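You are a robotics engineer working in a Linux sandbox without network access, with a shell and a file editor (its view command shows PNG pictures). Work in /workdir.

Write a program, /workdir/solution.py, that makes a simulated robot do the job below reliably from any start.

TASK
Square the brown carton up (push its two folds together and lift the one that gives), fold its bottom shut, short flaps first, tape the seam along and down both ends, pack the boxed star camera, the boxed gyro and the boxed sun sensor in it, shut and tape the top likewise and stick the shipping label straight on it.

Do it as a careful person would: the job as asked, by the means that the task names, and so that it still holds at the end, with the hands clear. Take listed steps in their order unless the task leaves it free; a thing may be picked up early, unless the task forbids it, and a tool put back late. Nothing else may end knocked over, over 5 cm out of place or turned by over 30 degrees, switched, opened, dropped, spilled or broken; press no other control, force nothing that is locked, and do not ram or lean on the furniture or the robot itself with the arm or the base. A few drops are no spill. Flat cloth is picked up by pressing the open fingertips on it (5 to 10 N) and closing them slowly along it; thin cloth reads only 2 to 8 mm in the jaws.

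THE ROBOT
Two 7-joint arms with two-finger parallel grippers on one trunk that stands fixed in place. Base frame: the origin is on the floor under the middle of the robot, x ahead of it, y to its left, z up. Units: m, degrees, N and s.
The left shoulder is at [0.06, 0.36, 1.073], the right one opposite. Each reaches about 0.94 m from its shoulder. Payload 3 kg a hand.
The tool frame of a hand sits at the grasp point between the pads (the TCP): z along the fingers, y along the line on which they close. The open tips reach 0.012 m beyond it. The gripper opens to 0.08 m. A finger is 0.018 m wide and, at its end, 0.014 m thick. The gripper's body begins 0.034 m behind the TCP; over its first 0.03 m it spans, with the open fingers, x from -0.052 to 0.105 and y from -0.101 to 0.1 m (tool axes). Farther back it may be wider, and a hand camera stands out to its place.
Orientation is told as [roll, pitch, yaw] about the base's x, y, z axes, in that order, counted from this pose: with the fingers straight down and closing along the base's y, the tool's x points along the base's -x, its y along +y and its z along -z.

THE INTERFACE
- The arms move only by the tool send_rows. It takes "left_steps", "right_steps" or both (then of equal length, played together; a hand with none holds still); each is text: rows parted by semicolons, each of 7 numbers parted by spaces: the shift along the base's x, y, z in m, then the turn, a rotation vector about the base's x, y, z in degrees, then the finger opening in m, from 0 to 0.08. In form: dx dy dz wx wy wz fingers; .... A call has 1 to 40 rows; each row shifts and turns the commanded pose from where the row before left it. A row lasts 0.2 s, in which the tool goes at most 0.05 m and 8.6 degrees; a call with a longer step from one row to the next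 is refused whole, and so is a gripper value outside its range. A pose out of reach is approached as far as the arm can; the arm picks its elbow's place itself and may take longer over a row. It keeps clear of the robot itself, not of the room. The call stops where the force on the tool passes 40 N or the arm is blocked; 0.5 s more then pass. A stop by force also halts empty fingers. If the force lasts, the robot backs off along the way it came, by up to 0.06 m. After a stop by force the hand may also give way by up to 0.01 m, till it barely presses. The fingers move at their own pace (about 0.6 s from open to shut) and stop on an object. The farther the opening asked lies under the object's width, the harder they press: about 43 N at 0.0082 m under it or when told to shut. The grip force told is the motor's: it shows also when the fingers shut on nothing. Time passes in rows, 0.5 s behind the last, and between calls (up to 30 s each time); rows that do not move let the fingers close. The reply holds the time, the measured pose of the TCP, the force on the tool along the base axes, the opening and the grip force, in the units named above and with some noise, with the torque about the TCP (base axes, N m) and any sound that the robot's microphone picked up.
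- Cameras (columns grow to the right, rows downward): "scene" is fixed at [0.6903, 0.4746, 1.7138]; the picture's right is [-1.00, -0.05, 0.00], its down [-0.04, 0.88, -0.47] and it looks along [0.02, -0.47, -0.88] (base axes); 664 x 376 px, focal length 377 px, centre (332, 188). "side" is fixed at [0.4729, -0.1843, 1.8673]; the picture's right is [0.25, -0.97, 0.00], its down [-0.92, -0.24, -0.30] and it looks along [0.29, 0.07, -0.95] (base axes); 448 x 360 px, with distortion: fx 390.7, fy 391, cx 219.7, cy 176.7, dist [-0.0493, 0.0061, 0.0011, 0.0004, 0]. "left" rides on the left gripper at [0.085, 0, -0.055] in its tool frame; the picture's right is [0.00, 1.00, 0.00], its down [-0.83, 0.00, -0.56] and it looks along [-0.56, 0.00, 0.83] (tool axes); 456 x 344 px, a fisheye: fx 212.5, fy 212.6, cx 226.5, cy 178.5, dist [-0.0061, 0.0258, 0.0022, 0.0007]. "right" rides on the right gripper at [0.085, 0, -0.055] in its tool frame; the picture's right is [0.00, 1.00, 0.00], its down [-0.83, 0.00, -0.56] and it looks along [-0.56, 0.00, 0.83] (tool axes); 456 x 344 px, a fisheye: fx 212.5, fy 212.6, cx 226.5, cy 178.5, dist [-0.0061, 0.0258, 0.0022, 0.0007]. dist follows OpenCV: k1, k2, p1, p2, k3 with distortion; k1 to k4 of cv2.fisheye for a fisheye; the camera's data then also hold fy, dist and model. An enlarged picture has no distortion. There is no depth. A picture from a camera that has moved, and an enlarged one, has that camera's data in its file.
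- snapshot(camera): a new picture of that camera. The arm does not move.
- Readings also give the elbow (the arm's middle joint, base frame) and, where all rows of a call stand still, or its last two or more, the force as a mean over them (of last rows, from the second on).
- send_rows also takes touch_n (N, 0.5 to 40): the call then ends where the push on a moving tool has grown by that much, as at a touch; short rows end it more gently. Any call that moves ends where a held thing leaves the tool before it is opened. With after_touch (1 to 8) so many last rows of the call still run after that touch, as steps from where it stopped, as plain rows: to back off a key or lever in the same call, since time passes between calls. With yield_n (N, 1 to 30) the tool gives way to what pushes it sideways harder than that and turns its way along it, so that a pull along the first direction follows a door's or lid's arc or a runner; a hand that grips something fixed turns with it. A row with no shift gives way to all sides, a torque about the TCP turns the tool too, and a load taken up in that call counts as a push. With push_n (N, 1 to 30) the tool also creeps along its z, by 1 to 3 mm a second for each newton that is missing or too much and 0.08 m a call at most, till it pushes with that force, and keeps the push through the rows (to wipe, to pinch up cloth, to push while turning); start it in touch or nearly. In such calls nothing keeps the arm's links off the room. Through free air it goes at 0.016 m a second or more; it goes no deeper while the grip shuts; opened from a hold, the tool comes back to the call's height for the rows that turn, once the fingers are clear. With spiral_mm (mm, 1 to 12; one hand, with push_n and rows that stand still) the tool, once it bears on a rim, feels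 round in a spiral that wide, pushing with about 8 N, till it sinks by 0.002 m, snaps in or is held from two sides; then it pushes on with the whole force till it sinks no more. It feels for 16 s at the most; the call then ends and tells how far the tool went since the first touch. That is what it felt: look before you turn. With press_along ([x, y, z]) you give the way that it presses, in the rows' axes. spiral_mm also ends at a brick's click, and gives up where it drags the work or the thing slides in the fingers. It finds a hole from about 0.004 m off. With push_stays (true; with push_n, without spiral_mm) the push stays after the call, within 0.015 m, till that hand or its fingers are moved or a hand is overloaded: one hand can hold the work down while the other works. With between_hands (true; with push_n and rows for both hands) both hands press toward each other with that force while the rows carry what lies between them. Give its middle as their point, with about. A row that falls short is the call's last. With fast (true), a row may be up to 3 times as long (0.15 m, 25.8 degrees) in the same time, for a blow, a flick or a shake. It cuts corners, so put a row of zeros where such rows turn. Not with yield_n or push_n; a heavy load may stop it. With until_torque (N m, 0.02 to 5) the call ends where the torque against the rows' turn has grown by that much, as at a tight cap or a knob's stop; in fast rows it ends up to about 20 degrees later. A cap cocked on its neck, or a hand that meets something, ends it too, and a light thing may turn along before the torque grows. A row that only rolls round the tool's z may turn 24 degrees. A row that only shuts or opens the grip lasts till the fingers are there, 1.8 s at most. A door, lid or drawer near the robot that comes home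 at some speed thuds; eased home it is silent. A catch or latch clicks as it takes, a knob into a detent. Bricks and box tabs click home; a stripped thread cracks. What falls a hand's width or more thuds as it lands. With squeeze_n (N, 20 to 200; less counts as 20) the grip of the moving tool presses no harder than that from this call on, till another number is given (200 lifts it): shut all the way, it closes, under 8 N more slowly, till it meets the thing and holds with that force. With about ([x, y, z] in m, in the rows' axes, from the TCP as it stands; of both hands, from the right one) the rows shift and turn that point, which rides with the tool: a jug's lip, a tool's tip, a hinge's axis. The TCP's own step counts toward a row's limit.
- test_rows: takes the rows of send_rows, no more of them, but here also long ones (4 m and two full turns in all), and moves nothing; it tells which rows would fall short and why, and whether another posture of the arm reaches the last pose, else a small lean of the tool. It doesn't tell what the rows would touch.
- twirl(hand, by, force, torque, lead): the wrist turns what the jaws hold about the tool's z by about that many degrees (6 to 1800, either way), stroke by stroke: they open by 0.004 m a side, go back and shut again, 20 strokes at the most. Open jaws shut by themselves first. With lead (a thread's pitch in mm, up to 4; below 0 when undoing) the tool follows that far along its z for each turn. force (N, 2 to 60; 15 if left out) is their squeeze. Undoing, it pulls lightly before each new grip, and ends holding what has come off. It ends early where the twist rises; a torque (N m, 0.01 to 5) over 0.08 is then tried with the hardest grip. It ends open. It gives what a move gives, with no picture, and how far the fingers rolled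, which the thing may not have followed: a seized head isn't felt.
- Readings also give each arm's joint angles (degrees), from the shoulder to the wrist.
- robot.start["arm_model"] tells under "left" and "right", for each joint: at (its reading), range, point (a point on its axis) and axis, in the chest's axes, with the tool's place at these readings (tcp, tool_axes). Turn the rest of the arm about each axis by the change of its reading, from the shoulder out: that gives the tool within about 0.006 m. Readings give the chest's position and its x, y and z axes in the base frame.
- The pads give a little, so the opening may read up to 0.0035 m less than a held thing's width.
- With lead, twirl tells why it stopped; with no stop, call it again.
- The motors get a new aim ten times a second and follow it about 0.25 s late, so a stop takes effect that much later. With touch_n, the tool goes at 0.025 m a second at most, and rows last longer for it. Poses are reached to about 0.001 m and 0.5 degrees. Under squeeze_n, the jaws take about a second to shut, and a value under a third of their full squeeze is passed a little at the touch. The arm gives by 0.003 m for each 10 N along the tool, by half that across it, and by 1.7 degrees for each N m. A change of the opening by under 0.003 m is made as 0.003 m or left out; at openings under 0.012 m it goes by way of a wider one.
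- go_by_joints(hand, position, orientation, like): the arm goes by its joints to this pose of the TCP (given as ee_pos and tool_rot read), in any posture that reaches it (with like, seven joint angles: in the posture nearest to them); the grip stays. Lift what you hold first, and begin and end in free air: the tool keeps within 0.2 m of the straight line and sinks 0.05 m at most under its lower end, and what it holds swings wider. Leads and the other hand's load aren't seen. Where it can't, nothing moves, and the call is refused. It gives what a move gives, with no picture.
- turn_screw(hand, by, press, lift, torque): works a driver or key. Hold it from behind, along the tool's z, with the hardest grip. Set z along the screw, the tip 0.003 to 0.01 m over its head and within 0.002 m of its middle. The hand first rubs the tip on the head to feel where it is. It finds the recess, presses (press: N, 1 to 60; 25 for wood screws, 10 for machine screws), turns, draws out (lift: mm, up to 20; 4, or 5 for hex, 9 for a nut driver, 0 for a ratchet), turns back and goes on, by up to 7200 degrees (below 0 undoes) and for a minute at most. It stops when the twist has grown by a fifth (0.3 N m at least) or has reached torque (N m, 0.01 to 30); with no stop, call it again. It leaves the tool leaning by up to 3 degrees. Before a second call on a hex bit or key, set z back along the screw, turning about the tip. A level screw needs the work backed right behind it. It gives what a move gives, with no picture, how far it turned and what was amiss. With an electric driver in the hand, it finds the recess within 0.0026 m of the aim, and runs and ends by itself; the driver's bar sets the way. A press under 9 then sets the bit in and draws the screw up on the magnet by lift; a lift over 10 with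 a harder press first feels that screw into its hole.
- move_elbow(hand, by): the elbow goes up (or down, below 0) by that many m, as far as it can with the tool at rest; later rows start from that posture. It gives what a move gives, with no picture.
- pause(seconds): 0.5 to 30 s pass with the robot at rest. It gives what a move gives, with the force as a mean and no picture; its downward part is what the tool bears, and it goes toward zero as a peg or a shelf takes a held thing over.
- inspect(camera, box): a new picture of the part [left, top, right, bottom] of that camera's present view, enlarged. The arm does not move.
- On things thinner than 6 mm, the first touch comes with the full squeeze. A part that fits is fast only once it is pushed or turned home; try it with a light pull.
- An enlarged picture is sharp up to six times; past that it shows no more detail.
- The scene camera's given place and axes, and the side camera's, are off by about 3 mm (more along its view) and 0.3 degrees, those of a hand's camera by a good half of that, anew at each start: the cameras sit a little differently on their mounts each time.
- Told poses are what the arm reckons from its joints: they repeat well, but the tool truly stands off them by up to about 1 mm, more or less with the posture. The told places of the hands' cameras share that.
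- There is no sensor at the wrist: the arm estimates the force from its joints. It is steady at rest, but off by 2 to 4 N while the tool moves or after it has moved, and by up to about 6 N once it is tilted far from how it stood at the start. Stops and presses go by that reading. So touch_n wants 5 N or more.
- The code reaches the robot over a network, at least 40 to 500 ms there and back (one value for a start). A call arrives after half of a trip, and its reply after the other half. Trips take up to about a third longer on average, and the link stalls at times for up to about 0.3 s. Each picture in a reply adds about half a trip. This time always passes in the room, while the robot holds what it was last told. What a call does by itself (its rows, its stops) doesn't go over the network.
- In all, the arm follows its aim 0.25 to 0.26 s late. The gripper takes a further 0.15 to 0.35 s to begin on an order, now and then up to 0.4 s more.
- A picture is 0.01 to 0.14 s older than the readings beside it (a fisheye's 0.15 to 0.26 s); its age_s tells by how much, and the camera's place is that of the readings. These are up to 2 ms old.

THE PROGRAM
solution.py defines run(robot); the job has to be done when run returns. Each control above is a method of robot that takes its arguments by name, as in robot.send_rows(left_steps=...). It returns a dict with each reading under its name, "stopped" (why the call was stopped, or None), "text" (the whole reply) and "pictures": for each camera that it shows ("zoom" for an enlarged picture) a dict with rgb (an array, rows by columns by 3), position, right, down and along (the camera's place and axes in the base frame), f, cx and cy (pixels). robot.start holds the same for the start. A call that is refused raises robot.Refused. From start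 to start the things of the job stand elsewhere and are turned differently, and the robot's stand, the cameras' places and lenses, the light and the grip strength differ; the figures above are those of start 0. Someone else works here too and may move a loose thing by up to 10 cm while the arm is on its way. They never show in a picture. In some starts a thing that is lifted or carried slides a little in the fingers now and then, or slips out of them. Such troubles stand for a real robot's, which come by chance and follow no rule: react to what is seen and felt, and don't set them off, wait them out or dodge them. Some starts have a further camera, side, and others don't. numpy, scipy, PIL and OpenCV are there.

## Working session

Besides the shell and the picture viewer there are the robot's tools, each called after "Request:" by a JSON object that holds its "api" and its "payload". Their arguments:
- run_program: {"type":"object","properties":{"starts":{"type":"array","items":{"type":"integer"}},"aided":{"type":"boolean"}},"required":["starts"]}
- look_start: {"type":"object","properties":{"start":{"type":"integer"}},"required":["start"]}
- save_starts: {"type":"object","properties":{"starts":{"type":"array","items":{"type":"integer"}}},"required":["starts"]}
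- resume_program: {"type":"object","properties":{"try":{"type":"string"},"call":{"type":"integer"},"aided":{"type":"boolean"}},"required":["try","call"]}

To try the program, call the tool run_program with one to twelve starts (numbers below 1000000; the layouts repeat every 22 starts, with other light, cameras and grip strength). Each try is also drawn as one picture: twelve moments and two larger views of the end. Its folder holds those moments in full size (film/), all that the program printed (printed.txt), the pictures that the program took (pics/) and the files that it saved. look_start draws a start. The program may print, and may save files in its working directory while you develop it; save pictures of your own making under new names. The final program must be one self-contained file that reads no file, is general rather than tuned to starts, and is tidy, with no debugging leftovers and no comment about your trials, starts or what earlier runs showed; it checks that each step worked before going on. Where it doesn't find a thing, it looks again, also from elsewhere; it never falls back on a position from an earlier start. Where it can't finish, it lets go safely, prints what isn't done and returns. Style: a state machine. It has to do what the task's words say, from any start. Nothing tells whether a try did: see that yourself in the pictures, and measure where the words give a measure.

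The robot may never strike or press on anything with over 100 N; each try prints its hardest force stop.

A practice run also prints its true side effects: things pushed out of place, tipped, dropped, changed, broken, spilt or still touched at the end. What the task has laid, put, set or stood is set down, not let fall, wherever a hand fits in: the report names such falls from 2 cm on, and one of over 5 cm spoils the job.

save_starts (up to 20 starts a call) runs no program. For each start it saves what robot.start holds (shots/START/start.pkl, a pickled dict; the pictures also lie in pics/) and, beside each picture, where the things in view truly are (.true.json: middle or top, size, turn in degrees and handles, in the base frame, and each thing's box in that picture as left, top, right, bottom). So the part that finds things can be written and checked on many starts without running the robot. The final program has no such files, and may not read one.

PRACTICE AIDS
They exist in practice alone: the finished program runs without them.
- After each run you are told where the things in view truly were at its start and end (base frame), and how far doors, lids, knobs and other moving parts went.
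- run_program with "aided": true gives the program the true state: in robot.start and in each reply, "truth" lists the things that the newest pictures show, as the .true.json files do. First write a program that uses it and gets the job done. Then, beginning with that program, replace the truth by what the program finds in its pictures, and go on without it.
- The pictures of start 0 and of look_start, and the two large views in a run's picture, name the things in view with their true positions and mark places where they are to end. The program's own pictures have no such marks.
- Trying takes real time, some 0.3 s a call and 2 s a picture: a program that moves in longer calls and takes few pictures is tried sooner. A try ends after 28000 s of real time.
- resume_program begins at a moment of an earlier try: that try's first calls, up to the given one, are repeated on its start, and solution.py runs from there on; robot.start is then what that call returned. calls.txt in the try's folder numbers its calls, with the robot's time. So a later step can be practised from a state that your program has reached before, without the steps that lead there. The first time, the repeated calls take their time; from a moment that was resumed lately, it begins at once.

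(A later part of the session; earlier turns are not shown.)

```bash
cd /workdir && wc -l src/*.py && cat src/1_base.py src/4_body.py
```

```text
  289 src/1_base.py
  240 src/2_vision.py
  192 src/3_things.py
  171 src/4_body.py
  217 src/5_paths.py
  712 src/6_job.py
 1821 total
"""Squares up the brown carton, tapes its bottom, packs the three boxed instruments, tapes its top and labels it.

Everything is found with the two hand cameras, by fitting models of the things to their coloured outlines.
The job is a state machine (class Job): each state looks, acts, checks its result and names the next state.
Lengths are in metres and angles in degrees, in the base frame unless stated otherwise.
"""
import itertools
from collections import Counter, namedtuple
from functools import partial

import cv2
import numpy as np
from scipy.spatial.transform import Rotation

TABLE = 0.74
AHEAD, LEFT, UP = np.eye(3)
HANDS = ("left", "right")
SIDE = {"left": 1, "right": -1}
OTHER = {"left": "right", "right": "left"}
OPEN = 0.08


class Trouble(Exception):
    """A step did not go as it should."""


# ---------------------------------------------------------------- geometry

Pose = namedtuple("Pose", "p R grip")
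Block = namedtuple("Block", "centre R half")
FINGERS_DOWN = np.diag([-1.0, 1.0, -1.0])
CORNERS = np.array(list(itertools.product((-1.0, 1.0), repeat=3)))


def vec(*values):
    return np.array(values, float)


def sin(angle):
    return np.sin(np.radians(angle))


def cos(angle):
    return np.cos(np.radians(angle))


def wrap(angle, period=360):
    return (angle + period / 2) % period - period / 2


def unit(v):
    return v / np.linalg.norm(v)


def heading(v):
    return np.degrees(np.arctan2(v[1], v[0]))


def rot_y(angle):
    c, s = cos(angle), sin(angle)
    return np.array([[c, 0, s], [0, 1, 0], [-s, 0, c]])


def rot_z(angle):
    c, s = cos(angle), sin(angle)
    return np.array([[c, -s, 0], [s, c, 0], [0, 0, 1]])


def rot_vector(R):
    return Rotation.from_matrix(R).as_rotvec(degrees=True)


def nearest_rotation(M):
    u, _, vt = np.linalg.svd(np.array(M, float))
    return u @ vt


def axes_from(z, y):
    """Tool axes with the fingers along z, closing along y."""
    y = unit(y - z * (y @ z))
    return np.column_stack([np.cross(y, z), y, z])


def leaning(toward, lean=0):
    """Fingers down with the camera's side toward a level direction, then tilted so that this side comes up."""
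    return rot_z(heading(toward) + 180) @ rot_y(lean) @ FINGERS_DOWN


def shifted(pose, by, grip=None):
    return Pose(pose.p + by, pose.R, pose.grip if grip is None else grip)


def gripping(pose, grip):
    return Pose(pose.p, pose.R, grip)


def raised(pose, height):
    return shifted(pose, UP * max(0, height - pose.p[2]))


def slipped(pose, slip):
    """Where the hand would be, had it gone along with a thing that slipped by (x, z, turn) between its pads."""
    return Pose(pose.p + pose.R @ vec(slip[0], 0, slip[1]), pose.R @ rot_y(slip[2]), pose.grip)


def making_up_for(pose, slip):
    R = pose.R @ rot_y(-slip[2])
    return Pose(pose.p - R @ vec(slip[0], 0, slip[1]), R, pose.grip)


def strides(a, b, length, angle):
    """How many strides of at most this length and angle lead from pose a to pose b."""
    turn = np.linalg.norm(rot_vector(b.R @ a.R.T))
    return max(1, int(np.ceil(max(np.linalg.norm(b.p - a.p) / length, turn / angle) - 1e-6)))


def divided(a, b, n):
    """The n poses in equal strides after a up to b."""
    turn = np.radians(rot_vector(b.R @ a.R.T))
    return [Pose(a.p + (b.p - a.p) * i / n, cv2.Rodrigues(turn * i / n)[0] @ a.R, b.grip) for i in range(1, n + 1)]


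def densely(poses, length=0.03, angle=10):
    return poses[:1] + [p for a, b in zip(poses, poses[1:]) for p in divided(a, b, strides(a, b, length, angle))]


def block(origin, R, low, high):
    low, high = np.array(low, float), np.array(high, float)
    return Block(origin + R @ (low + high) / 2, R, np.abs(high - low) / 2)


def corners(b):
    return b.centre + (CORNERS * b.half) @ b.R.T


def clearance(points, blocks):
    """Least distance from the points to the blocks, below zero inside one."""
    least = 1.0
    for b in blocks:
        beyond = np.abs((points - b.centre) @ b.R) - b.half
        least = min(least, (np.linalg.norm(beyond.clip(0), axis=1) + beyond.max(1).clip(None, 0)).min())
    return least


def skin(blocks, spacing=0.018):
    """Points spread over the faces of the blocks."""
    points = []
    for b in blocks:
        grid = np.array(list(itertools.product(*(np.linspace(-1, 1, int(2 * h / spacing) + 2) for h in b.half))))
        points.append(b.centre + (grid[np.abs(grid).max(1) == 1] * b.half) @ b.R.T)
    return np.vstack(points)


# ---------------------------------------------------------------- the robot's shape and kinematics

CAMERA_AT = vec(0.085, 0, -0.055)
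CAMERA_AXES = nearest_rotation([[0, -0.827, -0.562], [1, 0, 0], [0, -0.562, 0.827]])


def hand_blocks(pose, camera=True):
    w = pose.grip / 2
    spans = [((-0.024, -0.102, -0.07), (0.024, 0.102, -0.034)), ((-0.032, -0.1, -0.11), (0.032, 0.1, -0.065)),
             ((-0.052, -0.017, -0.082), (-0.02, 0.017, -0.045)), ((-0.046, -0.046, -0.21), (0.046, 0.046, -0.11))]
    for side in (-1, 1):
        spans += [((-0.01, side * w, -0.012), (0.01, side * (w + 0.015), 0.012)),
                  ((-0.011, side * (w + 0.003), -0.034), (0.011, side * (w + 0.027), -0.01))]
    if camera:
        spans += [((0.075, -0.015, -0.082), (0.11, 0.015, -0.049)), ((0.03, -0.01, -0.105), (0.09, 0.01, -0.07))]
    return [block(pose.p, pose.R, *span) for span in spans]


HAND_SKINS = {}


def hand_points(poses):
    """Points on the hand's surface in all these poses."""
    points = []
    for pose in poses:
        grip = round(pose.grip, 2)
        if grip not in HAND_SKINS:
            HAND_SKINS[grip] = skin(hand_blocks(Pose(np.zeros(3), np.eye(3), grip)))
        points.append(pose.p + HAND_SKINS[grip] @ pose.R.T)
    return np.vstack(points)


def looking(eye, target, grip=OPEN):
    """Pose that puts the hand's camera at eye, aimed at target, with the fingers on the far side."""
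    along = unit(target - eye)
    right = unit(np.cross(UP, along))
    R = np.column_stack([right, np.cross(along, right), along]) @ CAMERA_AXES.T
    return Pose(eye - R @ CAMERA_AT, R, grip)


class Arm:
    """Kinematics of one arm, from the model that the robot tells."""

    EASY = vec(0, 15, 0, 110, 0, 65, -20)
    EASY_SPREAD = vec(60, 60, 60, 80, 80, 70, 200)

    def __init__(self, start, hand):
        model = start["arm_model"][hand]
        chest, axes = np.array(start["chest position"]), np.array(start["chest axes"]).T
        self.at, self.range = np.array(model["at"]), np.array(model["range"])
        self.points = chest + np.array(model["point"]) @ axes.T
        self.axes = np.array([unit(axes @ a) for a in model["axis"]])
        self.skew = np.array([np.cross(np.eye(3), a) for a in self.axes])
        self.tcp = chest + axes @ model["tcp"]
        self.tool = nearest_rotation(axes @ np.array(model["tool_axes"]).T)

    def forward(self, q):
        """Tool position and axes, and each joint's point and axis."""
        t = np.radians(q - self.at)[:, None, None]
        turns = np.eye(3) + np.sin(t) * self.skew + (1 - np.cos(t)) * (self.skew @ self.skew)
        R, shift, points, axes = np.eye(3), np.zeros(3), np.empty((7, 3)), np.empty((7, 3))
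        for i in range(7):
            points[i], axes[i] = R @ self.points[i] + shift, R @ self.axes[i]
            R = R @ turns[i]
            shift = points[i] - R @ self.points[i]
        return R @ self.tcp + shift, R @ self.tool, points, axes

    def inverse(self, pose, q, ease=30):
        """Joint angles for the pose, found from q and eased away from the limits; None if out of reach."""
        q = np.array(q, float)
        middle, half = self.range.mean(1), np.ptp(self.range, axis=1) / 2
        for step in range(ease + 25):
            p, R, points, axes = self.forward(q)
            error = np.r_[pose.p - p, 0.3 * cv2.Rodrigues(pose.R @ R.T)[0].ravel()]
            if step >= ease and np.linalg.norm(error) < 5e-4:
                return q
            J = np.vstack([np.cross(axes, p - points).T, 0.3 * axes.T])
            used = (q - middle) / half
            weighted = np.clip(1 - used ** 12, 0.02, 1)[:, None] * J.T
            inverse = weighted @ np.linalg.inv(J @ weighted + 2e-4 * np.eye(6))
            dq = inverse @ error
            if step < ease:
                pull = -0.3 * used ** 7 - 4 * (q - self.EASY) / self.EASY_SPREAD ** 2
                dq += pull - inverse @ (J @ pull)
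            dq *= min(1, 0.4 / (np.abs(dq).max() + 1e-9))
            q = np.clip(q + np.degrees(dq), self.range[:, 0], self.range[:, 1])
        return None

    def strain(self, q):
        """How awkward a posture is: far from the easy one, stretched, or near a limit."""
        room = np.minimum(q - self.range[:, 0], self.range[:, 1] - q)
        return (((q - self.EASY) / self.EASY_SPREAD) ** 2).sum() + ((25 - room).clip(0) ** 2).sum() / 100

    def posture(self, pose):
        """The least awkward joint angles for the pose, or None."""
        found = [self.inverse(pose, np.r_[self.EASY[:6], roll]) for roll in (-150, -45, 60)]
        return min((q for q in found if q is not None), key=self.strain, default=None)

    def follow(self, q, poses):
        """The joint angles after going straight through the poses from q, or None if they cannot be followed."""
        for pose in densely([Pose(*self.forward(q)[:2], 0), *poses], 0.06, 15)[1:]:
            q = self.inverse(pose, q, ease=3)
            if q is None:
                return None
        return q

    def overreach(self, pose):
        """By how much the pose needs the wrist farther from the shoulder than a slightly bent arm holds it."""
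        x, y, z = (pose.p - self.points[1]) @ pose.R
        return np.hypot(np.hypot(x, y) - 0.088, z - 0.207) - 0.705

    def drawn_in(self, pose, allowed=0.0):
        """The pose, shifted level toward the shoulder as far as it takes to bring it within reach."""
        inward = unit((self.points[1] - pose.p) * (1, 1, 0))
        for _ in range(30):
            if self.overreach(pose) <= max(allowed, 0):
                break
            pose = shifted(pose, inward * 0.008)
        return pose

    def lifted(self, pose, height):
        return self.drawn_in(raised(pose, height), self.overreach(pose))

    def link_clearance(self, q, blocks):
        points = self.forward(q)[2]
        return clearance(np.linspace(points[3], points[4], 12), blocks) - 0.075

    def link_blocks(self, q):
        """Rough blocks round the forearm and the wrist."""
        points = self.forward(q)[2]
        blocks = []
        for a, b in ((points[3], points[4]), (points[4], points[6])):
            R = axes_from(unit(b - a), vec(0.1, 1, 0.01))
            blocks.append(block(a, R, (-0.09, -0.09, -0.06), (0.09, 0.09, np.linalg.norm(b - a) + 0.06)))
        return blocks



# ---------------------------------------------------------------- moving

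def solo(hand, *poses):
    return [{hand: pose} for pose in poses]


def both_shifted(step, up=0.0, outward=0.0):
    return {hand: shifted(pose, UP * up + LEFT * SIDE[hand] * outward) for hand, pose in step.items()}


class Body:
    """The robot. A step of a move gives a pose for one hand or for both."""

    ROW_TIME = 0.2
    SAFE_HEIGHT = 1.07

    def __init__(self, robot):
        self.robot, self.readings = robot, dict(robot.start)
        self.arms = {hand: Arm(robot.start, hand) for hand in HANDS}
        self.aim = {hand: gripping(self.pose(hand), OPEN) for hand in HANDS}
        self.load = {hand: np.empty((0, 3)) for hand in HANDS}
        self.white, self.heard = {}, ""

    def pose(self, hand):
        turn = Rotation.from_euler("xyz", self.readings[hand + "_tool_rot"], degrees=True).as_matrix()
        return Pose(vec(*self.readings[hand + "_ee_pos"]), turn @ FINGERS_DOWN, self.readings[hand + "_grip_width"])

    def joints(self, hand):
        return vec(*self.readings[hand + "_joint angles"])

    def force(self, hand):
        return vec(*self.readings[hand + "_force"])

    def blocks(self, hand):
        return hand_blocks(self.pose(hand)) + self.arms[hand].link_blocks(self.joints(hand))

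    def wait(self, seconds):
        self.readings.update(self.robot.pause(seconds=seconds))

    def look(self, *hands):
        return [self.picture(hand, self.robot.snapshot(camera=hand)["pictures"][hand]) for hand in hands]

    def picture(self, hand, data):
        picture = Picture(data, hand_blocks(self.pose(hand), camera=False) + self.blocks(OTHER[hand]),
                          self.white.get(hand))
        self.white[hand] = picture.white
        return picture

    def move(self, steps, speed=0.24, spin=42, dwell=0, touch=None):
        """Go straight from step to step. With touch, tell whether a push of that many newtons ended the move."""
        paths = {hand: [self.aim[hand]] for hand in HANDS if any(hand in step for step in steps)}
        for step in steps:
            ends = {hand: step.get(hand, path[-1]) for hand, path in paths.items()}
            n = max(strides(paths[h][-1], ends[h], speed * self.ROW_TIME, spin * self.ROW_TIME) for h in paths)
            for hand, path in paths.items():
                path += divided(path[-1], ends[hand], n)
        for path in paths.values():
            path += path[-1:] * dwell
        for first in range(0, len(path) - 1, 40):
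            if self.send({hand: path[first:first + 41] for hand, path in paths.items()}, touch):
                return True
        return False

    def holds(self, hand):
        return len(self.load[hand]) > 0

    def send(self, paths, touch):
        def row(hand, a, b):
            return " ".join(f"{v:.5f}" for v in (*(b.p - a.p), *rot_vector(b.R @ a.R.T), 0 if self.holds(hand) else b.grip))

        rows = {hand + "_steps": "; ".join(map(partial(row, hand), path, path[1:])) for hand, path in paths.items()}
        reply = self.robot.send_rows(**rows, **({"touch_n": touch} if touch else {}))
        self.readings.update(reply)
        self.heard = " ".join(line for line in reply["text"].splitlines() if line.startswith("heard"))
        self.aim.update({hand: path[-1] for hand, path in paths.items()})
        short = any(np.linalg.norm(self.pose(hand).p - self.aim[hand].p) > 0.025 for hand in paths)
        if not reply["stopped"] and not short:
            return False
        self.aim = {hand: gripping(self.pose(hand), self.aim[hand].grip) for hand in HANDS}
        if touch and "as much as was asked" in (reply["stopped"] or ""):
            return True
        raise Trouble(reply["stopped"] or "a pose is out of reach")

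    def set_grip(self, hand, grip):
        self.move(solo(hand, gripping(self.aim[hand], grip)), dwell=3)

    def let_go(self, hand, opening):
        self.load[hand] = np.empty((0, 3))
        self.set_grip(hand, opening)

    def back_off(self):
        """Free the hands from whatever they touch and raise them. A hand that holds something goes straight up."""
        for hand in HANDS:
            if not self.holds(hand):
                self.set_grip(hand, min(self.pose(hand).grip + 0.015, OPEN))
        self.move([{hand: shifted(aim, UP * 0.025 - aim.R[:, 2] * (0 if self.holds(hand) else 0.02))
                    for hand, aim in self.aim.items()}], speed=0.05)
        self.move([{hand: self.arms[hand].lifted(aim, self.SAFE_HEIGHT) for hand, aim in self.aim.items()}], speed=0.12)

    def go_by_joints(self, hand, pose, like, splits=2):
        """Go to the pose in a posture like this one, by way of a raised middle where the tool would dip."""
        arm = self.arms[hand]
        postures = np.linspace(self.joints(hand), like, 13)
        heights = [arm.forward(q)[0][2] for q in postures]
        level = min(heights[0], heights[-1])
        if splits and min(heights) < level - 0.03:
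            self.go_by_joints(hand, arm.lifted(Pose(*arm.forward(postures[6])[:2], 0), level), postures[6], splits - 1)
            return self.go_by_joints(hand, pose, like, splits - 1)
        angles = Rotation.from_matrix(pose.R @ FINGERS_DOWN).as_euler("xyz", degrees=True)
        reply = self.robot.go_by_joints(hand=hand, position=pose.p.tolist(), orientation=angles.tolist(),
                                        like=[float(a) for a in like])
        self.readings.update(reply)
        arrived = not reply["stopped"] and strides(self.pose(hand), pose, 0.004, 2) == 1
        self.aim[hand] = gripping(pose if arrived else self.pose(hand), self.aim[hand].grip)
        if reply["stopped"]:
            raise Trouble(reply["stopped"])

    def swept(self, hand, poses):
        return np.vstack([hand_points(poses)] + [pose.p + self.load[hand] @ pose.R.T for pose in poses])

    def route(self, hand, goal, obstacles):
        """Three poses that lead to the goal, as low as is clear of the obstacles."""
        start, arm = self.aim[hand], self.arms[hand]
        needed = min(0.03, clearance(self.swept(hand, [start, goal]), obstacles)) - 0.004
        for height in (0, 0.92, 0.97, 1.02, 1.07, 1.12):
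            route = [arm.lifted(start, height), arm.lifted(goal, height), goal]
            if clearance(self.swept(hand, densely([start, *route])), obstacles) >= needed:
                break
        return route

    def travel(self, goals, obstacles, like=None):
        """Bring the hands to their goals through free air, by the joints where rows would end in a poor posture."""
        routes = {}
        for hand, goal in goals.items():
            arm, route = self.arms[hand], self.route(hand, goal, obstacles)
            best = arm.posture(goal) if like is None else arm.inverse(goal, like, ease=0)
            if best is None:
                raise Trouble("a pose is out of reach")
            reached = arm.follow(self.joints(hand), route)
            if reached is None or like is not None or arm.strain(reached) > arm.strain(best) + 2:
                self.change_posture(hand, goal, best)
                route = self.route(hand, goal, obstacles)
            routes[hand] = route
        self.move([{hand: route[i] for hand, route in routes.items()} for i in range(3)])
        self.aim.update({hand: gripping(self.pose(hand), goal.grip) for hand, goal in goals.items()})

    def change_posture(self, hand, goal, posture):
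        """High above the table, go by the joints to a pose from which rows lead to the goal in this posture."""
        def ways_aloft(pose, q):
            for outward in (0.25, 0.1, -1):
                x, y, z = pose.p
                aloft = Pose(vec(min(x, 0.72), SIDE[hand] * max(SIDE[hand] * y, outward), max(z, self.SAFE_HEIGHT)), *pose[1:])
                way = [arm.lifted(pose, 0.95), arm.drawn_in(aloft)]
                reached = arm.follow(q, way)
                if reached is not None:
                    return way, reached
            return [arm.lifted(pose, 1.0)], q

        arm = self.arms[hand]
        self.move(solo(hand, *ways_aloft(self.aim[hand], self.joints(hand))[0]))
        way, like = ways_aloft(goal, posture)
        self.go_by_joints(hand, way[-1], like)

    def keep_posture(self, hand, like=None):
        """Where the arm has drifted from its best posture, or from the one asked for, bring it back in place."""
        arm, pose, q = self.arms[hand], self.aim[hand], self.joints(hand)
        best = arm.posture(pose) if like is None else arm.inverse(pose, like, ease=0)
        if best is not None and (arm.strain(q) > arm.strain(best) + 1.5 if like is None else np.abs(q - best).max() > 20):
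            self.go_by_joints(hand, pose, best)
```

```bash
cd /workdir && cat src/5_paths.py
```

```text
# ---------------------------------------------------------------- how the hands work the carton

WORK_X = 0.66
TAPE_X, TAPE_TURN = 0.643, 72
SHUT = 0.0075
FLOOR = TABLE + 0.005
LABEL_OFFSET = 0.03
GUN_GRIP = vec(-0.037, -0.0165, 0.029)
GUN_ROLLER = vec(-0.1795, -0.0335, 0)
TAPE_POSTURE = vec(-47, 54, 59, 88, 61, 52, 90)
PINCH_POSTURE = vec(-20, 50, 30, 100, -125, 50, 20)

Packing = namedtuple("Packing", "long_grip lean overhang across floor")
PACKING = {"gyro": Packing(False, 28, 0.025, 0.013, 0.0), "sun sensor": Packing(True, 28, 0.0, 0.032, 0.0),
           "star camera": Packing(False, 12, 0.008, -0.012, BOXES["gyro"].size[2])}


def touching(point, normal, R, grip, finger=0):
    """Pose in which the fingertips, or only the one on the given side, touch a face at this point."""
    tip = point + normal * (0.009 * abs(normal @ R[:, 0]) + 0.007 * abs(finger * normal @ R[:, 1]))
    return Pose(tip - R @ vec(0, finger * (grip / 2 + 0.007), 0.012), R, grip)


def back_at(point, R, grip, depth=0.012):
    """Pose with the fingers' side that faces away from the camera at the point."""
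    return Pose(point - R @ vec(-0.009, 0, depth), R, grip)


Squaring = namedtuple("Squaring", "opening roll left_tilt right_tilt squeeze lift slid")
SLIDING = [Squaring(2, 0, -22, 22, -0.008, 0, 0), Squaring(2, 0, -22, 22, 0.002, 0, 0), Squaring(2, 0, -22, 22, 0.002, 0, 1),
           Squaring(2, 0, -22, 22, -0.004, 0, 1), Squaring(2, 0, 10, 10, -0.004, 0, 1), Squaring(2, 0, 10, 10, 0.01, 0, 1)]
OPENING = [Squaring(*stage, 1) for stage in (
    (2, 0, 10, 10, 0.01, 0), (10, 0, 10, 10, 0.01, 0), (30, 0, 10, 15, 0.005, 0), (55, 2, 14, 20, 0.002, 0),
    (90, 15, 28, 20, 0, 0.005), (115, 32, 33, 13, 0, 0.01), (134, 48, 36, 3, 0, 0.01))]
EASING = OPENING[-1:] + [Squaring(*stage, 1) for stage in (
    (115, 30, 35, 13, 0, 0.003), (100, 14, 36, 20, 0, 0), (90, 8, 33, 20, 0, 0), (85, 8, 30, 20, -0.02, 0))]


def squaring_step(x, work_y, stage):
    """The hands on the two folds of the carton that lay at x: it slides, opens, and rolls over its right edge."""
    origin, M = placed(x[:3] + (vec(WORK_X, work_y, 0) - x[:3]) * stage.slid)
    left = M[:, 1]
    edge = origin + left * (0.1 * sin(stage.roll) ** 2 - HALF_LENGTH) + UP * (CARD + stage.lift)
    low = edge + 2 * HALF_LENGTH * (left * cos(stage.roll) + UP * sin(stage.roll))
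    rise = stage.opening - stage.roll
    high = edge + 2 * HALF_WIDTH * (UP * sin(rise) - left * cos(rise)) + UP * CARD
    push = unit(high - low) * stage.squeeze
    return {"left": back_at(low + push, leaning(left, -stage.left_tilt), 0.04),
            "right": back_at(high - push, leaning(-left, stage.right_tilt), 0.04, 0.004)}


def squaring_steps(x, work_y, stages, parts=4):
    return [squaring_step(x, work_y, Squaring(*between))
            for a, b in zip(stages, stages[1:]) for between in np.linspace(a, b, parts + 1)[1:]]


Tipping = namedtuple("Tipping", "half start end turn roll height")


def tipping(form, x, work_y):
    """How both hands, pressing on two walls, turn the carton that is in this form a quarter away from the robot."""
    if form == "lying":
        ring = tube_ring(x)
        return Tipping(HALF_LENGTH + CARD, ring.mean(0), vec(WORK_X, work_y, TABLE + 0.1255), x[2], 35, TABLE + 0.16)
    if form == "bottom":
        return Tipping(HALF_WIDTH + CARD, placed(x, TABLE + 0.126)[0], vec(WORK_X + 0.01, work_y, TABLE + 0.1135),
                       x[2] - 90, 30, TABLE + 0.185)
    origin, M = placed(x, TABLE + 0.1135)
    return Tipping(HALF_WIDTH + CARD, origin - M[:, 0] * 0.025, vec(WORK_X + 0.01, work_y, TABLE + 0.079), x[2], 35,
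                   TABLE + 0.175)


def tipping_step(tip, share, gap, height=None, lift=0.0):
    middle = tip.start + (tip.end - tip.start) * share
    middle[2] = (height or middle[2]) + lift
    M = rot_z(tip.turn * (1 - share)) @ rot_y(90 * share - tip.roll)
    return {hand: back_at(middle + M[:, 1] * side * (tip.half + gap), M @ leaning(LEFT * side, -45), 0.03)
            for hand, side in SIDE.items()}


def short_flap_step(rim, M, angle, radius, tilt, gap=0.0):
    """Each hand's inner finger on the outside of a short flap that leans in by the angle."""
    step = {}
    for hand, side in SIDE.items():
        out = M[:, 1] * side
        normal = out * cos(angle) + UP * sin(angle)
        point = rim + out * HALF_LENGTH + (UP * cos(angle) - out * sin(angle)) * radius + normal * (CARD + gap)
        step[hand] = touching(point, normal, axes_from(-UP * cos(tilt) - out * sin(tilt), M[:, 1]), OPEN, -side)
    return step


def long_flap_step(rim, M, angle, radius, tilt, gap=0.0, inside=False):
    """Each hand's fingertips on the outside or the inside of a long flap that leans in by the angle."""
    step = {}
    for hand, side in SIDE.items():
        out = M[:, 0] * side
        normal = (out * cos(angle) + UP * sin(angle)) * (-1 if inside else 1)
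        point = rim + UP * 0.004 + out * HALF_WIDTH + (UP * cos(angle) - out * sin(angle)) * radius
        point += normal * (gap if inside else gap + CARD)
        step[hand] = touching(point, normal, leaning(out, -tilt), 0.06 if inside else OPEN)
    return step


def shutting(top, M, angle, press=0.0):
    """One fingertip on each long flap near the seam's end, following their arcs so as not to shove the carton."""
    radius, seam = 0.05, M[:, 1]
    up = radius * cos(angle) + CARD * (sin(angle) - 1) - press
    opening = 2 * (HALF_WIDTH - radius * sin(angle) + CARD * cos(angle))
    return touching(top + seam * 0.075 + UP * up, UP, leaning(seam, -30), min(opening, OPEN))


def flap_pinch(rim, turn, short, angle, grip, back=0.0):
    """The fingers astride the middle of the short flap on the seam's positive end, or of the negative long flap."""
    out = rot_z(turn) @ (LEFT if short else -AHEAD)
    hinge = rim + (out * HALF_LENGTH if short else out * HALF_WIDTH + UP * 0.004)
    along, normal = UP * cos(angle) - out * sin(angle), out * cos(angle) + UP * sin(angle)
    return Pose(hinge + normal * CARD / 2 + along * (0.065 + back), axes_from(-along, -normal if short else normal), grip)


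def gun_grip(x, grip):
    origin, M = placed(x)
    return Pose(origin + M @ GUN_GRIP, leaning(-M[:, 0]), grip)


def taping_pose(top, M, along, up, angle):
    """The gun's roller at this place on the seam's plane, with the gun's nose swung forward by the angle."""
    nose, side = M[:, 1] * sin(angle) - UP * cos(angle), -M[:, 1] * cos(angle) - UP * sin(angle)
    R = np.column_stack([-nose, side, np.cross(-nose, side)])
    return Pose(top + M[:, 1] * along + UP * up - R @ GUN_ROLLER, R, 0.0)


def box_grip(name, x, toward, lean, overhang, grip):
    """The fingers on a box's sides near its top, with its middle behind them by the overhang."""
    return Pose(placed(x, x[3] + BOXES[name].size[2] - 0.006)[0] + toward * overhang, leaning(toward, lean), grip)


class BoxGrip(namedtuple("BoxGrip", "hand turn lean overhang roll")):
    """A way to hold a box: the hand's turn against the box's length, its lean, and its place along the box.

    A hand that is rolled toward one finger reaches farther.
    """

    def width(self, name):
        return BOXES[name].size[0 if self.turn % 180 else 1]

    def pose(self, name, x):
        toward, opening = rot_z(x[2] + self.turn)[:, 0], min(self.width(name) + 0.022, OPEN)
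        return rolled(box_grip(name, x, toward, self.lean, self.overhang, opening), self.roll)

    def way(self, name, x):
        """The poses on the way down to the box. Where it barely fits, one finger goes first and nudges it."""
        pose = self.pose(name, x)
        if pose.grip - self.width(name) > 0.008:
            return [shifted(pose, UP * 0.045), pose]
        across = pose.R[:, 1]
        first = shifted(rolled(pose, 11), UP * 0.018 - across * 0.003)
        return [shifted(first, UP * 0.03 - across * 0.005), shifted(first, across * -0.005), shifted(first, across * 0.005),
                shifted(pose, UP * 0.01 + across * 0.005), shifted(pose, across * 0.0025)]

    def unease(self, name):
        return abs(self.lean) / 30 + abs(self.overhang) * 40 + abs(self.roll) / 7 + 3 * (self.width(name) > 0.072)


def rolled(pose, angle):
    """The pose tipped so that the finger on the positive side is the higher one."""
    return Pose(pose.p, Rotation.from_rotvec(np.cross(pose.R[:, 1], UP) * angle, degrees=True).as_matrix() @ pose.R, pose.grip)


def packing_grips(name):
    way = PACKING[name]
    return [BoxGrip(hand, turn + 90 * way.long_grip, way.lean, way.overhang, 0) for hand in HANDS for turn in (0, 180)]


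def moving_grips(name):
    length, width, _ = BOXES[name].size
    spans = {0: length, 180: length, **({90: width, 270: width} if length < OPEN else {})}
    return [BoxGrip(hand, turn, lean, side * (span / 2 - 0.012), roll) for hand in HANDS for turn, span in spans.items()
            for lean in range(-50, 51, 10) for side in (-1, 0, 1) for roll in ((0,) if turn % 180 or lean else (0, -15, 15))]


def pinching(tip, ahead, pitch, swing, grip):
    """The fingers one above the other with their tips at this place, in a plane that slopes down ahead by the pitch."""
    R = axes_from(ahead * cos(pitch) - UP * sin(pitch), UP) @ rot_y(swing)
    return Pose(tip - R[:, 2] * 0.012, R, grip)


def low_points(steps):
    points = hand_points([pose for step in steps for pose in step.values()])
    return points[points[:, 2] < TABLE + 0.11]


def tipping_room(form, x):
    tip = tipping(form, x, x[1])
    return np.vstack([low_points([tipping_step(tip, share, gap) for share in (0, 1) for gap in (0, 0.02)]), turning_room(x)])


def squaring_room(work_y):
    """Points that the hands and the carton pass close over the table while it is squared up at this place."""
    x = vec(WORK_X, work_y, 0, 2)
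    return np.vstack([low_points(squaring_steps(x, work_y, SLIDING[2:] + OPENING + EASING, 1)), skin(tube_blocks(x)),
                      tipping_room("lying", x + (0, 0, 0, 80))])


def packing_room(pack_y):
    return tipping_room("on end", vec(WORK_X, pack_y, 0))


def turning_room(x):
    return np.vstack([placed(x)[0] + CIRCLE * radius + UP * 0.03 for radius in (0.03, 0.06, 0.09, 0.12, 0.145)])


def sliding_room(x, work_y):
    carton = [tube_blocks(x + (vec(WORK_X, work_y, 0, x[3]) - x) * share)[0] for share in (0, 0.5)]
    return np.vstack([low_points(squaring_steps(x, work_y, SLIDING[:3], 3) + [squaring_step(x, work_y, SLIDING[0])]),
                      skin(carton)])
```

```bash
cd /workdir && sed -n 1,360p src/6_job.py
```

```text
# ---------------------------------------------------------------- the job

Grasp = namedtuple("Grasp", "name hand outline place pose")

SURVEY_PLACES = [{"left": vec(0.67, 0.27, 1.1), "right": vec(0.67, -0.22, 1.1)},
                 {"left": vec(0.62, 0.45, 1.15), "right": vec(0.62, -0.45, 1.15)},
                 {"left": vec(0.72, 0.15, 1.12), "right": vec(0.72, -0.15, 1.12)}]
WATCH_EYES = [{"left": vec(-0.12, 0.3, 0.44), "right": vec(-0.12, -0.3, 0.44)},
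              {"left": vec(0.04, 0.34, 0.42), "right": vec(0.04, -0.34, 0.42)}]
TAPE_EYES = {"left": vec(-0.25, 0.2, 0.16), "right": vec(0.16, -0.24, 0.12)}


def moved(a, b, period=360):
    return np.linalg.norm(a[:2] - b[:2]) > 0.012 or abs(wrap(a[2] - b[2], period)) > 8


def is_small(slip, shift, turn):
    return np.hypot(*slip[:2]) < shift and abs(slip[2]) < turn


class Job:
    """Each state is a method that returns the name of the next one. After a trouble, recover leads back to the work."""

    ATTEMPTS = 8
    RESUMED_AT = {"square_up": "check_squared", "tip_over": "check_tipped", "put_gun_back": "check_tape"}

    def __init__(self, robot):
        self.body = Body(robot)
        self.state, self.interrupted, self.visits = "survey", None, Counter()
        self.to_do = ["squaring", "bottom", *PACKING, "top", "label"]
        self.places, self.gun_taken_from = {}, []
        self.form, self.carton = "flat", None
        self.work_y = self.tape_y = self.pack_y = self.grasp = self.swing = None

    def run(self):
        while self.state != "done":
            self.step()

    def step(self):
        stage = self.state, self.form, len(self.to_do)
        self.visits[stage] += 1
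        state = self.state if self.visits[stage] <= self.ATTEMPTS else "finish"
        try:
            self.state = getattr(self, state)()
        except (Trouble, self.body.robot.Refused) as trouble:
            print(f"{state}: {trouble}")
            if state != "recover":
                self.interrupted = state
            self.state = "recover"

    # ------------------------------------------------------------ looking

    def blocks(self, *names):
        return [b for name in names if name in self.places for b in MODELS[name].blocks(self.places[name])]

    def carton_blocks(self):
        return [] if self.carton is None else MODELS[self.form].blocks(self.carton)

    def obstacles(self, *but):
        return self.blocks(*(name for name in self.places if name not in but)) + self.carton_blocks()

    def travel(self, goals, like=None):
        self.body.travel(goals, self.obstacles(), like)

    def look_from(self, goals, carton=None):
        obstacles = self.blocks(*self.places) + (carton or self.carton_blocks())
        self.body.travel({hand: self.body.arms[hand].drawn_in(goal) for hand, goal in goals.items()}, obstacles)
        for hand in goals:
            self.body.keep_posture(hand)
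        return self.body.look(*goals)

    def in_front(self, name):
        """What may hide a loose thing. The flat carton is too low to."""
        return self.blocks(*(other for other in ("tape gun", "label feeder") if other != name)) + (
            [] if self.form == "flat" else self.carton_blocks())

    def search(self, *names):
        """Look over the whole table for these things, from further places while one is missing."""
        missing = list(names)
        for places in SURVEY_PLACES:
            pictures = self.look_from({hand: Pose(place, FINGERS_DOWN, OPEN) for hand, place in places.items()})
            for name in list(missing):
                x = find(name, pictures, self.in_front(name) if name in LOOSE_THINGS else self.obstacles(name))
                if x is not None and name == "flat":
                    self.carton = x
                elif x is not None:
                    self.places[name] = x
                if x is not None:
                    missing.remove(name)
            if set(missing) <= {"leaflet"}:
                return
        raise Trouble("cannot find the " + " and the ".join(missing).replace("flat", "carton"))

    def still_there(self, name, pictures):
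        """Fit a loose thing anew in close pictures; tell whether it was where it had been."""
        before = self.places[name]
        x = find(name, pictures, self.in_front(name), near=[before])
        if x is None:
            self.search(name)
            return False
        self.places[name] = x
        return not moved(before, x, 180 if name in BOXES else 360)

    def fit_carton(self, pictures, form, x, wide=False):
        guesses = [x]
        if wide:
            changes = [(*shift, 0) for shift in itertools.product((-0.06, 0, 0.06), repeat=2)]
            guesses = [x + np.r_[change, np.zeros(len(x) - 3)] for change in changes + [(0, 0, a) for a in (-60, -30, 30, 60)]]
        return find(form, pictures, self.blocks("tape gun", "label feeder"), self.blocks("leaflet"), guesses)

    def see_carton(self, *options):
        """Look at the carton and note how it stands: as it was last seen, or as one of these (form, parameters)."""
        options = [(form, np.array(x, float)) for form, x in options] or [(self.form, self.carton)]
        foot = placed(options[0][1])[0]
        for eyes in WATCH_EYES:
            goals = {hand: looking(foot + eye, foot + UP * 0.1) for hand, eye in eyes.items()}
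            pictures = self.look_from(goals, MODELS[options[0][0]].blocks(options[0][1]))
            for wide, (form, x) in itertools.product((False, True), options):
                found = self.fit_carton(pictures, form, x, wide)
                if found is not None:
                    self.form, self.carton = form, found
                    return pictures
        raise Trouble("the carton does not stand as it should")

    def rim(self, above=0.0):
        return placed(self.carton, RIM[self.form] + above)

    # ------------------------------------------------------------ picking up and setting down

    def take(self, name, hand, way, pose, width):
        """Come down on a thing by this way, grip it and lift it a little. It is then held as if gripped at the pose."""
        body = self.body
        body.move(solo(hand, way[0]))
        body.move(solo(hand, *way[1:]), speed=0.06, spin=20)
        body.set_grip(hand, 0.0)
        if abs(body.pose(hand).grip - width) > 0.005:
            raise Trouble(f"the fingers missed the {name}")
        x = self.places.pop(name)
        blocks, colour = MODELS[name].blocks(x), MODELS[name].shape(x)[0][0]
        body.load[hand] = (skin(blocks, 0.03) - pose.p) @ pose.R
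        self.grasp = Grasp(name, hand, Outline(*body.look(hand), body.pose(hand), colour, blocks[0]), x, pose)
        body.move(solo(hand, shifted(body.aim[hand], UP * 0.025)), speed=0.08)

    def slip(self):
        """How the thing in the hand has slid and turned between the pads since it was gripped; None if far."""
        slip = self.grasp.outline.slip(*self.body.look(self.grasp.hand), self.body.pose(self.grasp.hand))
        return np.zeros(3) if slip is not None and is_small(slip, 0.004 if self.grasp.name == "tape gun" else 0.0015, 2.5) else slip

    def firm_slip(self, shift, turn):
        """The slip, which has to be within these bounds; else the thing must be gripped anew."""
        slip = self.slip()
        if slip is None or not is_small(slip, shift, turn):
            raise Trouble(f"the {self.grasp.name} has slid in the fingers")
        return slip

    def set_down(self, pose, opening, above=0.014):
        """Lower the thing in the hand until it stands, which should be at this pose of the hand, and let go."""
        body, hand = self.body, self.grasp.hand
        body.move(solo(hand, shifted(pose, UP * above)), speed=0.1)
        body.move(solo(hand, shifted(pose, UP * -0.008)), touch=6)
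        if body.pose(hand).p[2] > pose.p[2] + above - 0.005:
            raise Trouble(f"the {self.grasp.name} has met something")
        body.let_go(hand, opening)
        self.grasp = None

    def put_on_table(self, x, pose):
        name, hand = self.grasp[:2]
        self.travel({hand: shifted(pose, UP * 0.04)})
        slip = self.slip()
        if slip is None:
            self.set_down(pose, pose.grip, 0.04)
        else:
            self.set_down(making_up_for(pose, slip), pose.grip, 0.025 if slip.any() else 0.014)
        self.places[name] = x
        self.body.move(solo(hand, shifted(self.body.aim[hand], UP * 0.09)), speed=0.15)

    def take_gun(self):
        for _ in range(3):
            self.travel({"right": shifted(gun_grip(self.places["tape gun"], 0.05), vec(0.02, 0, 0.16))})
            if self.still_there("tape gun", self.body.look("right")):
                self.gun_taken_from.append(self.places["tape gun"])
                pose = gun_grip(self.places["tape gun"], 0.05)
                return self.take("tape gun", "right", [shifted(pose, UP * 0.045), pose], pose, 0.022)
        raise Trouble("the tape gun keeps moving")

    def grip_cost(self, name, x, grip, obstacles):
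        """How tight and how far away this grip on a box at x is; infinite where the hand has no room or reach."""
        way = grip.way(name, x)
        overreach = max(map(self.body.arms[grip.hand].overreach, way))
        if overreach > 0.006:
            return np.inf
        points = hand_points(way)
        room = min(clearance(points, obstacles), points[:, 2].min() - TABLE + 0.004)
        return grip.unease(name) + 400 * max(0, 0.015 - room) + 80 * max(0, overreach + 0.02) if room > 0.005 else np.inf

    def grip_strain(self, name, x, grip, obstacles):
        """How awkward the arm's posture is for this grip; infinite where it has none."""
        pose, arm = grip.way(name, x)[-1], self.body.arms[grip.hand]
        q = arm.posture(pose)
        if q is None or arm.follow(q, [shifted(pose, UP * 0.09)]) is None or arm.link_clearance(q, obstacles) < 0:
            return np.inf
        return arm.strain(q)

    def best_grip(self, name, x, grips, obstacles):
        """The grip with the most room and the easiest posture, with what it costs; None if none will do."""
        costs = {grip: self.grip_cost(name, x, grip, obstacles) for grip in grips}
        best, least = None, np.inf
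        for grip in sorted(costs, key=costs.get)[:30]:
            if costs[grip] < least and (cost := costs[grip] + self.grip_strain(name, x, grip, obstacles)) < least:
                best, least = grip, cost
        return best, least

    def take_box(self, name, grips):
        """Pick a box up by the best of these grips, and return that grip; None if none will do."""
        for _ in range(3):
            grip, _ = self.best_grip(name, self.places[name], grips, self.obstacles(name))
            if grip is None:
                return None
            self.travel({OTHER[grip.hand]: self.parked(OTHER[grip.hand])})
            self.travel({grip.hand: shifted(grip.way(name, self.places[name])[-1], UP * 0.09)})
            if self.still_there(name, self.body.look(grip.hand)):
                x = self.places[name]
                self.take(name, grip.hand, grip.way(name, x), grip.pose(name, x), grip.width(name))
                return grip
        raise Trouble(f"the {name} keeps moving")

    def parked(self, hand):
        """The hand's present pose if that is high up on its own side, else one that is."""
        aim = self.body.aim[hand]
        if aim.p[2] > 1.04 and SIDE[hand] * aim.p[1] > 0.36:
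            return aim
        return Pose(vec(0.55, SIDE[hand] * 0.42, 1.1), FINGERS_DOWN, OPEN)

    def move_box_aside(self, name, needed):
        """Set a box down where it is clear of the needed room and easy to pick up for packing."""
        grip = self.take_box(name, moving_grips(name))
        if grip is None:
            raise Trouble(f"there is no way to grip the {name}")
        self.put_box_down(grip, needed)

    def put_box_down(self, grip, needed):
        name, here = self.grasp.name, self.body.aim[grip.hand].p
        obstacles, options = self.obstacles(), []
        for x, y in itertools.product(np.arange(0.58, 0.79, 0.04), np.arange(0.2, 0.59, 0.035)):
            spot = vec(x, y * SIDE[grip.hand], 0, TABLE)
            footprint = turning_room(spot)[:2 * len(CIRCLE)]
            room = min(clearance(footprint, obstacles) - 0.02, np.linalg.norm(needed - placed(spot)[0] - UP * 0.02, axis=1).min() - 0.07)
            options.append((min(room, 0.02) - 0.03 * np.linalg.norm(spot[:2] - here[:2]), spot))
        now = heading(self.body.aim[grip.hand].R[:, 0]) - grip.turn

        def easy(way):
            return (self.grip_cost(name, spot, way, obstacles) < way.unease(name) + leeway
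                    and self.grip_strain(name, spot, way, obstacles) < 3 + leeway)

        for leeway, (_, spot) in itertools.product((1, 5), sorted(options, key=lambda option: -option[0])[:20]):
            for turn in sorted(range(0, 360, 45), key=lambda turn: abs(wrap(turn - now))):
                spot[2] = turn
                if easy(grip) and any(map(easy, packing_grips(name))):
                    return self.put_on_table(spot, grip.pose(name, spot))
        raise Trouble(f"there is no room for the {name}")

    # ------------------------------------------------------------ states: getting ready

    def survey(self):
        self.search(*LOOSE_THINGS, "flat", "leaflet")
        return "make_room"

    def choose_spots(self):
        """Where to work on the carton and where to tape it, clear of the feeder and of the gun's own place."""
        feeder = self.blocks("label feeder")
        self.work_y, self.pack_y = (
            max(np.arange(-0.06, 0.021, 0.01), key=lambda y: min(clearance(room + LEFT * y, feeder), 0.02) + 0.05 * y)
            for room in (squaring_room(0), packing_room(0)))
        home = self.gun_places()[0]
        gun = np.vstack([hand_points([gun_grip(home, 0.05)]), skin(gun_blocks(home), 0.03)])

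        def room_at(y):
            x = vec(TAPE_X, y, TAPE_TURN, 0, 90, 90, 90, 90)
            carton, far_hand = standing_blocks("top", x), hand_points([taping_pose(*placed(x, RIM["top"]), -0.14, -0.05, 30)])
            return min(clearance(gun, carton), clearance(skin(feeder), carton) - 0.08, clearance(far_hand, self.blocks("leaflet")),
                       0.03) - 0.05 * abs(y + 0.03)

        self.tape_y = max(np.arange(-0.05, 0.031, 0.01), key=room_at)

    def work_room(self):
        room = [packing_room(self.pack_y), turning_room((TAPE_X, self.tape_y, 0))]
        if self.form == "flat":
            room += [squaring_room(self.work_y), sliding_room(self.carton, self.work_y)]
        return np.vstack(room)

    def needed_room(self):
        return np.vstack([self.work_room()] + [self.gun_room(x) for x in self.gun_places()])

    def gun_places(self):
        """Where the gun belongs and where it lies."""
        return self.gun_taken_from[:1] + [self.places["tape gun"]]

    @staticmethod
    def gun_room(x):
        return np.vstack([skin(gun_blocks(x), 0.03), low_points(solo("right", gun_grip(x, 0.05)))])

    def gun_spot(self):
        """The nearest place for the gun that is out of the work's way, if possible without moving a box."""
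        gun, arm = self.places["tape gun"], self.body.arms["right"]
        room = self.work_room()
        room = room[room[:, 1] < self.work_y - 0.1]
        if clearance(room, gun_blocks(gun)) > 0.008:
            return gun

        def cost(x):
            points = self.gun_room(x)
            return np.linalg.norm(x[:2] - gun[:2]) + sum(0.15 for name in BOXES if clearance(points, self.blocks(name)) < 0.012)

        spots = [vec(x, y, turn) for x in np.arange(0.68, 0.81, 0.03) for y in np.arange(-0.58, gun[1], 0.02)
                 for turn in {0, gun[2]}]
        for x in sorted(spots, key=cost):
            if clearance(room, gun_blocks(x)) > 0.02 and arm.posture(shifted(gun_grip(x, 0.05), UP * 0.16)) is not None:
                return x
        raise Trouble("there is no room to work")

    def better_moved_now(self, name):
        """Whether a box can be gripped now, but not for packing once the carton stands open."""
        x = self.places[name]
        later = self.blocks(*self.places.keys() - {name}) + standing_blocks("top", vec(WORK_X, self.pack_y, 90, 0, 0, 0, -35, -35))
        return (self.best_grip(name, x, packing_grips(name), later)[0] is None
                and self.best_grip(name, x, moving_grips(name), self.obstacles(name))[0] is not None)

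    def make_room(self):
        """Move one thing that is in the work's way: first the boxes, then the gun."""
        self.choose_spots()
        gun_spot = self.gun_spot()
        needed = np.vstack([self.needed_room(), self.gun_room(gun_spot)])
        work = np.vstack([self.work_room(), self.gun_room(gun_spot)])
        for name in BOXES:
            if clearance(work, self.blocks(name)) < 0.008 or self.better_moved_now(name):
                self.move_box_aside(name, needed)
                return "make_room"
        if gun_spot is self.places["tape gun"]:
            return "square_up"
        self.take_gun()
        self.put_on_table(gun_spot, gun_grip(gun_spot, 0.05))
        return "make_room"

    # ------------------------------------------------------------ states: the carton

    def square_up(self):
        body, before = self.body, self.carton

        def from_now(stages):
            return [stage._replace(opening=max(stage.opening, before[3])) for stage in stages]

        sliding, opening = from_now(SLIDING), from_now(OPENING)
        self.travel(both_shifted(squaring_step(before, self.work_y, sliding[0]), up=0.14))
        x = self.fit_carton(body.look(*HANDS), self.form, before)
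        if x is None or moved(before, x):
            return "survey" if self.form == "flat" else "check_squared"
        x = self.carton = (before + x) / 2
        steps = [squaring_step(x, self.work_y, stage) for stage in sliding]
```

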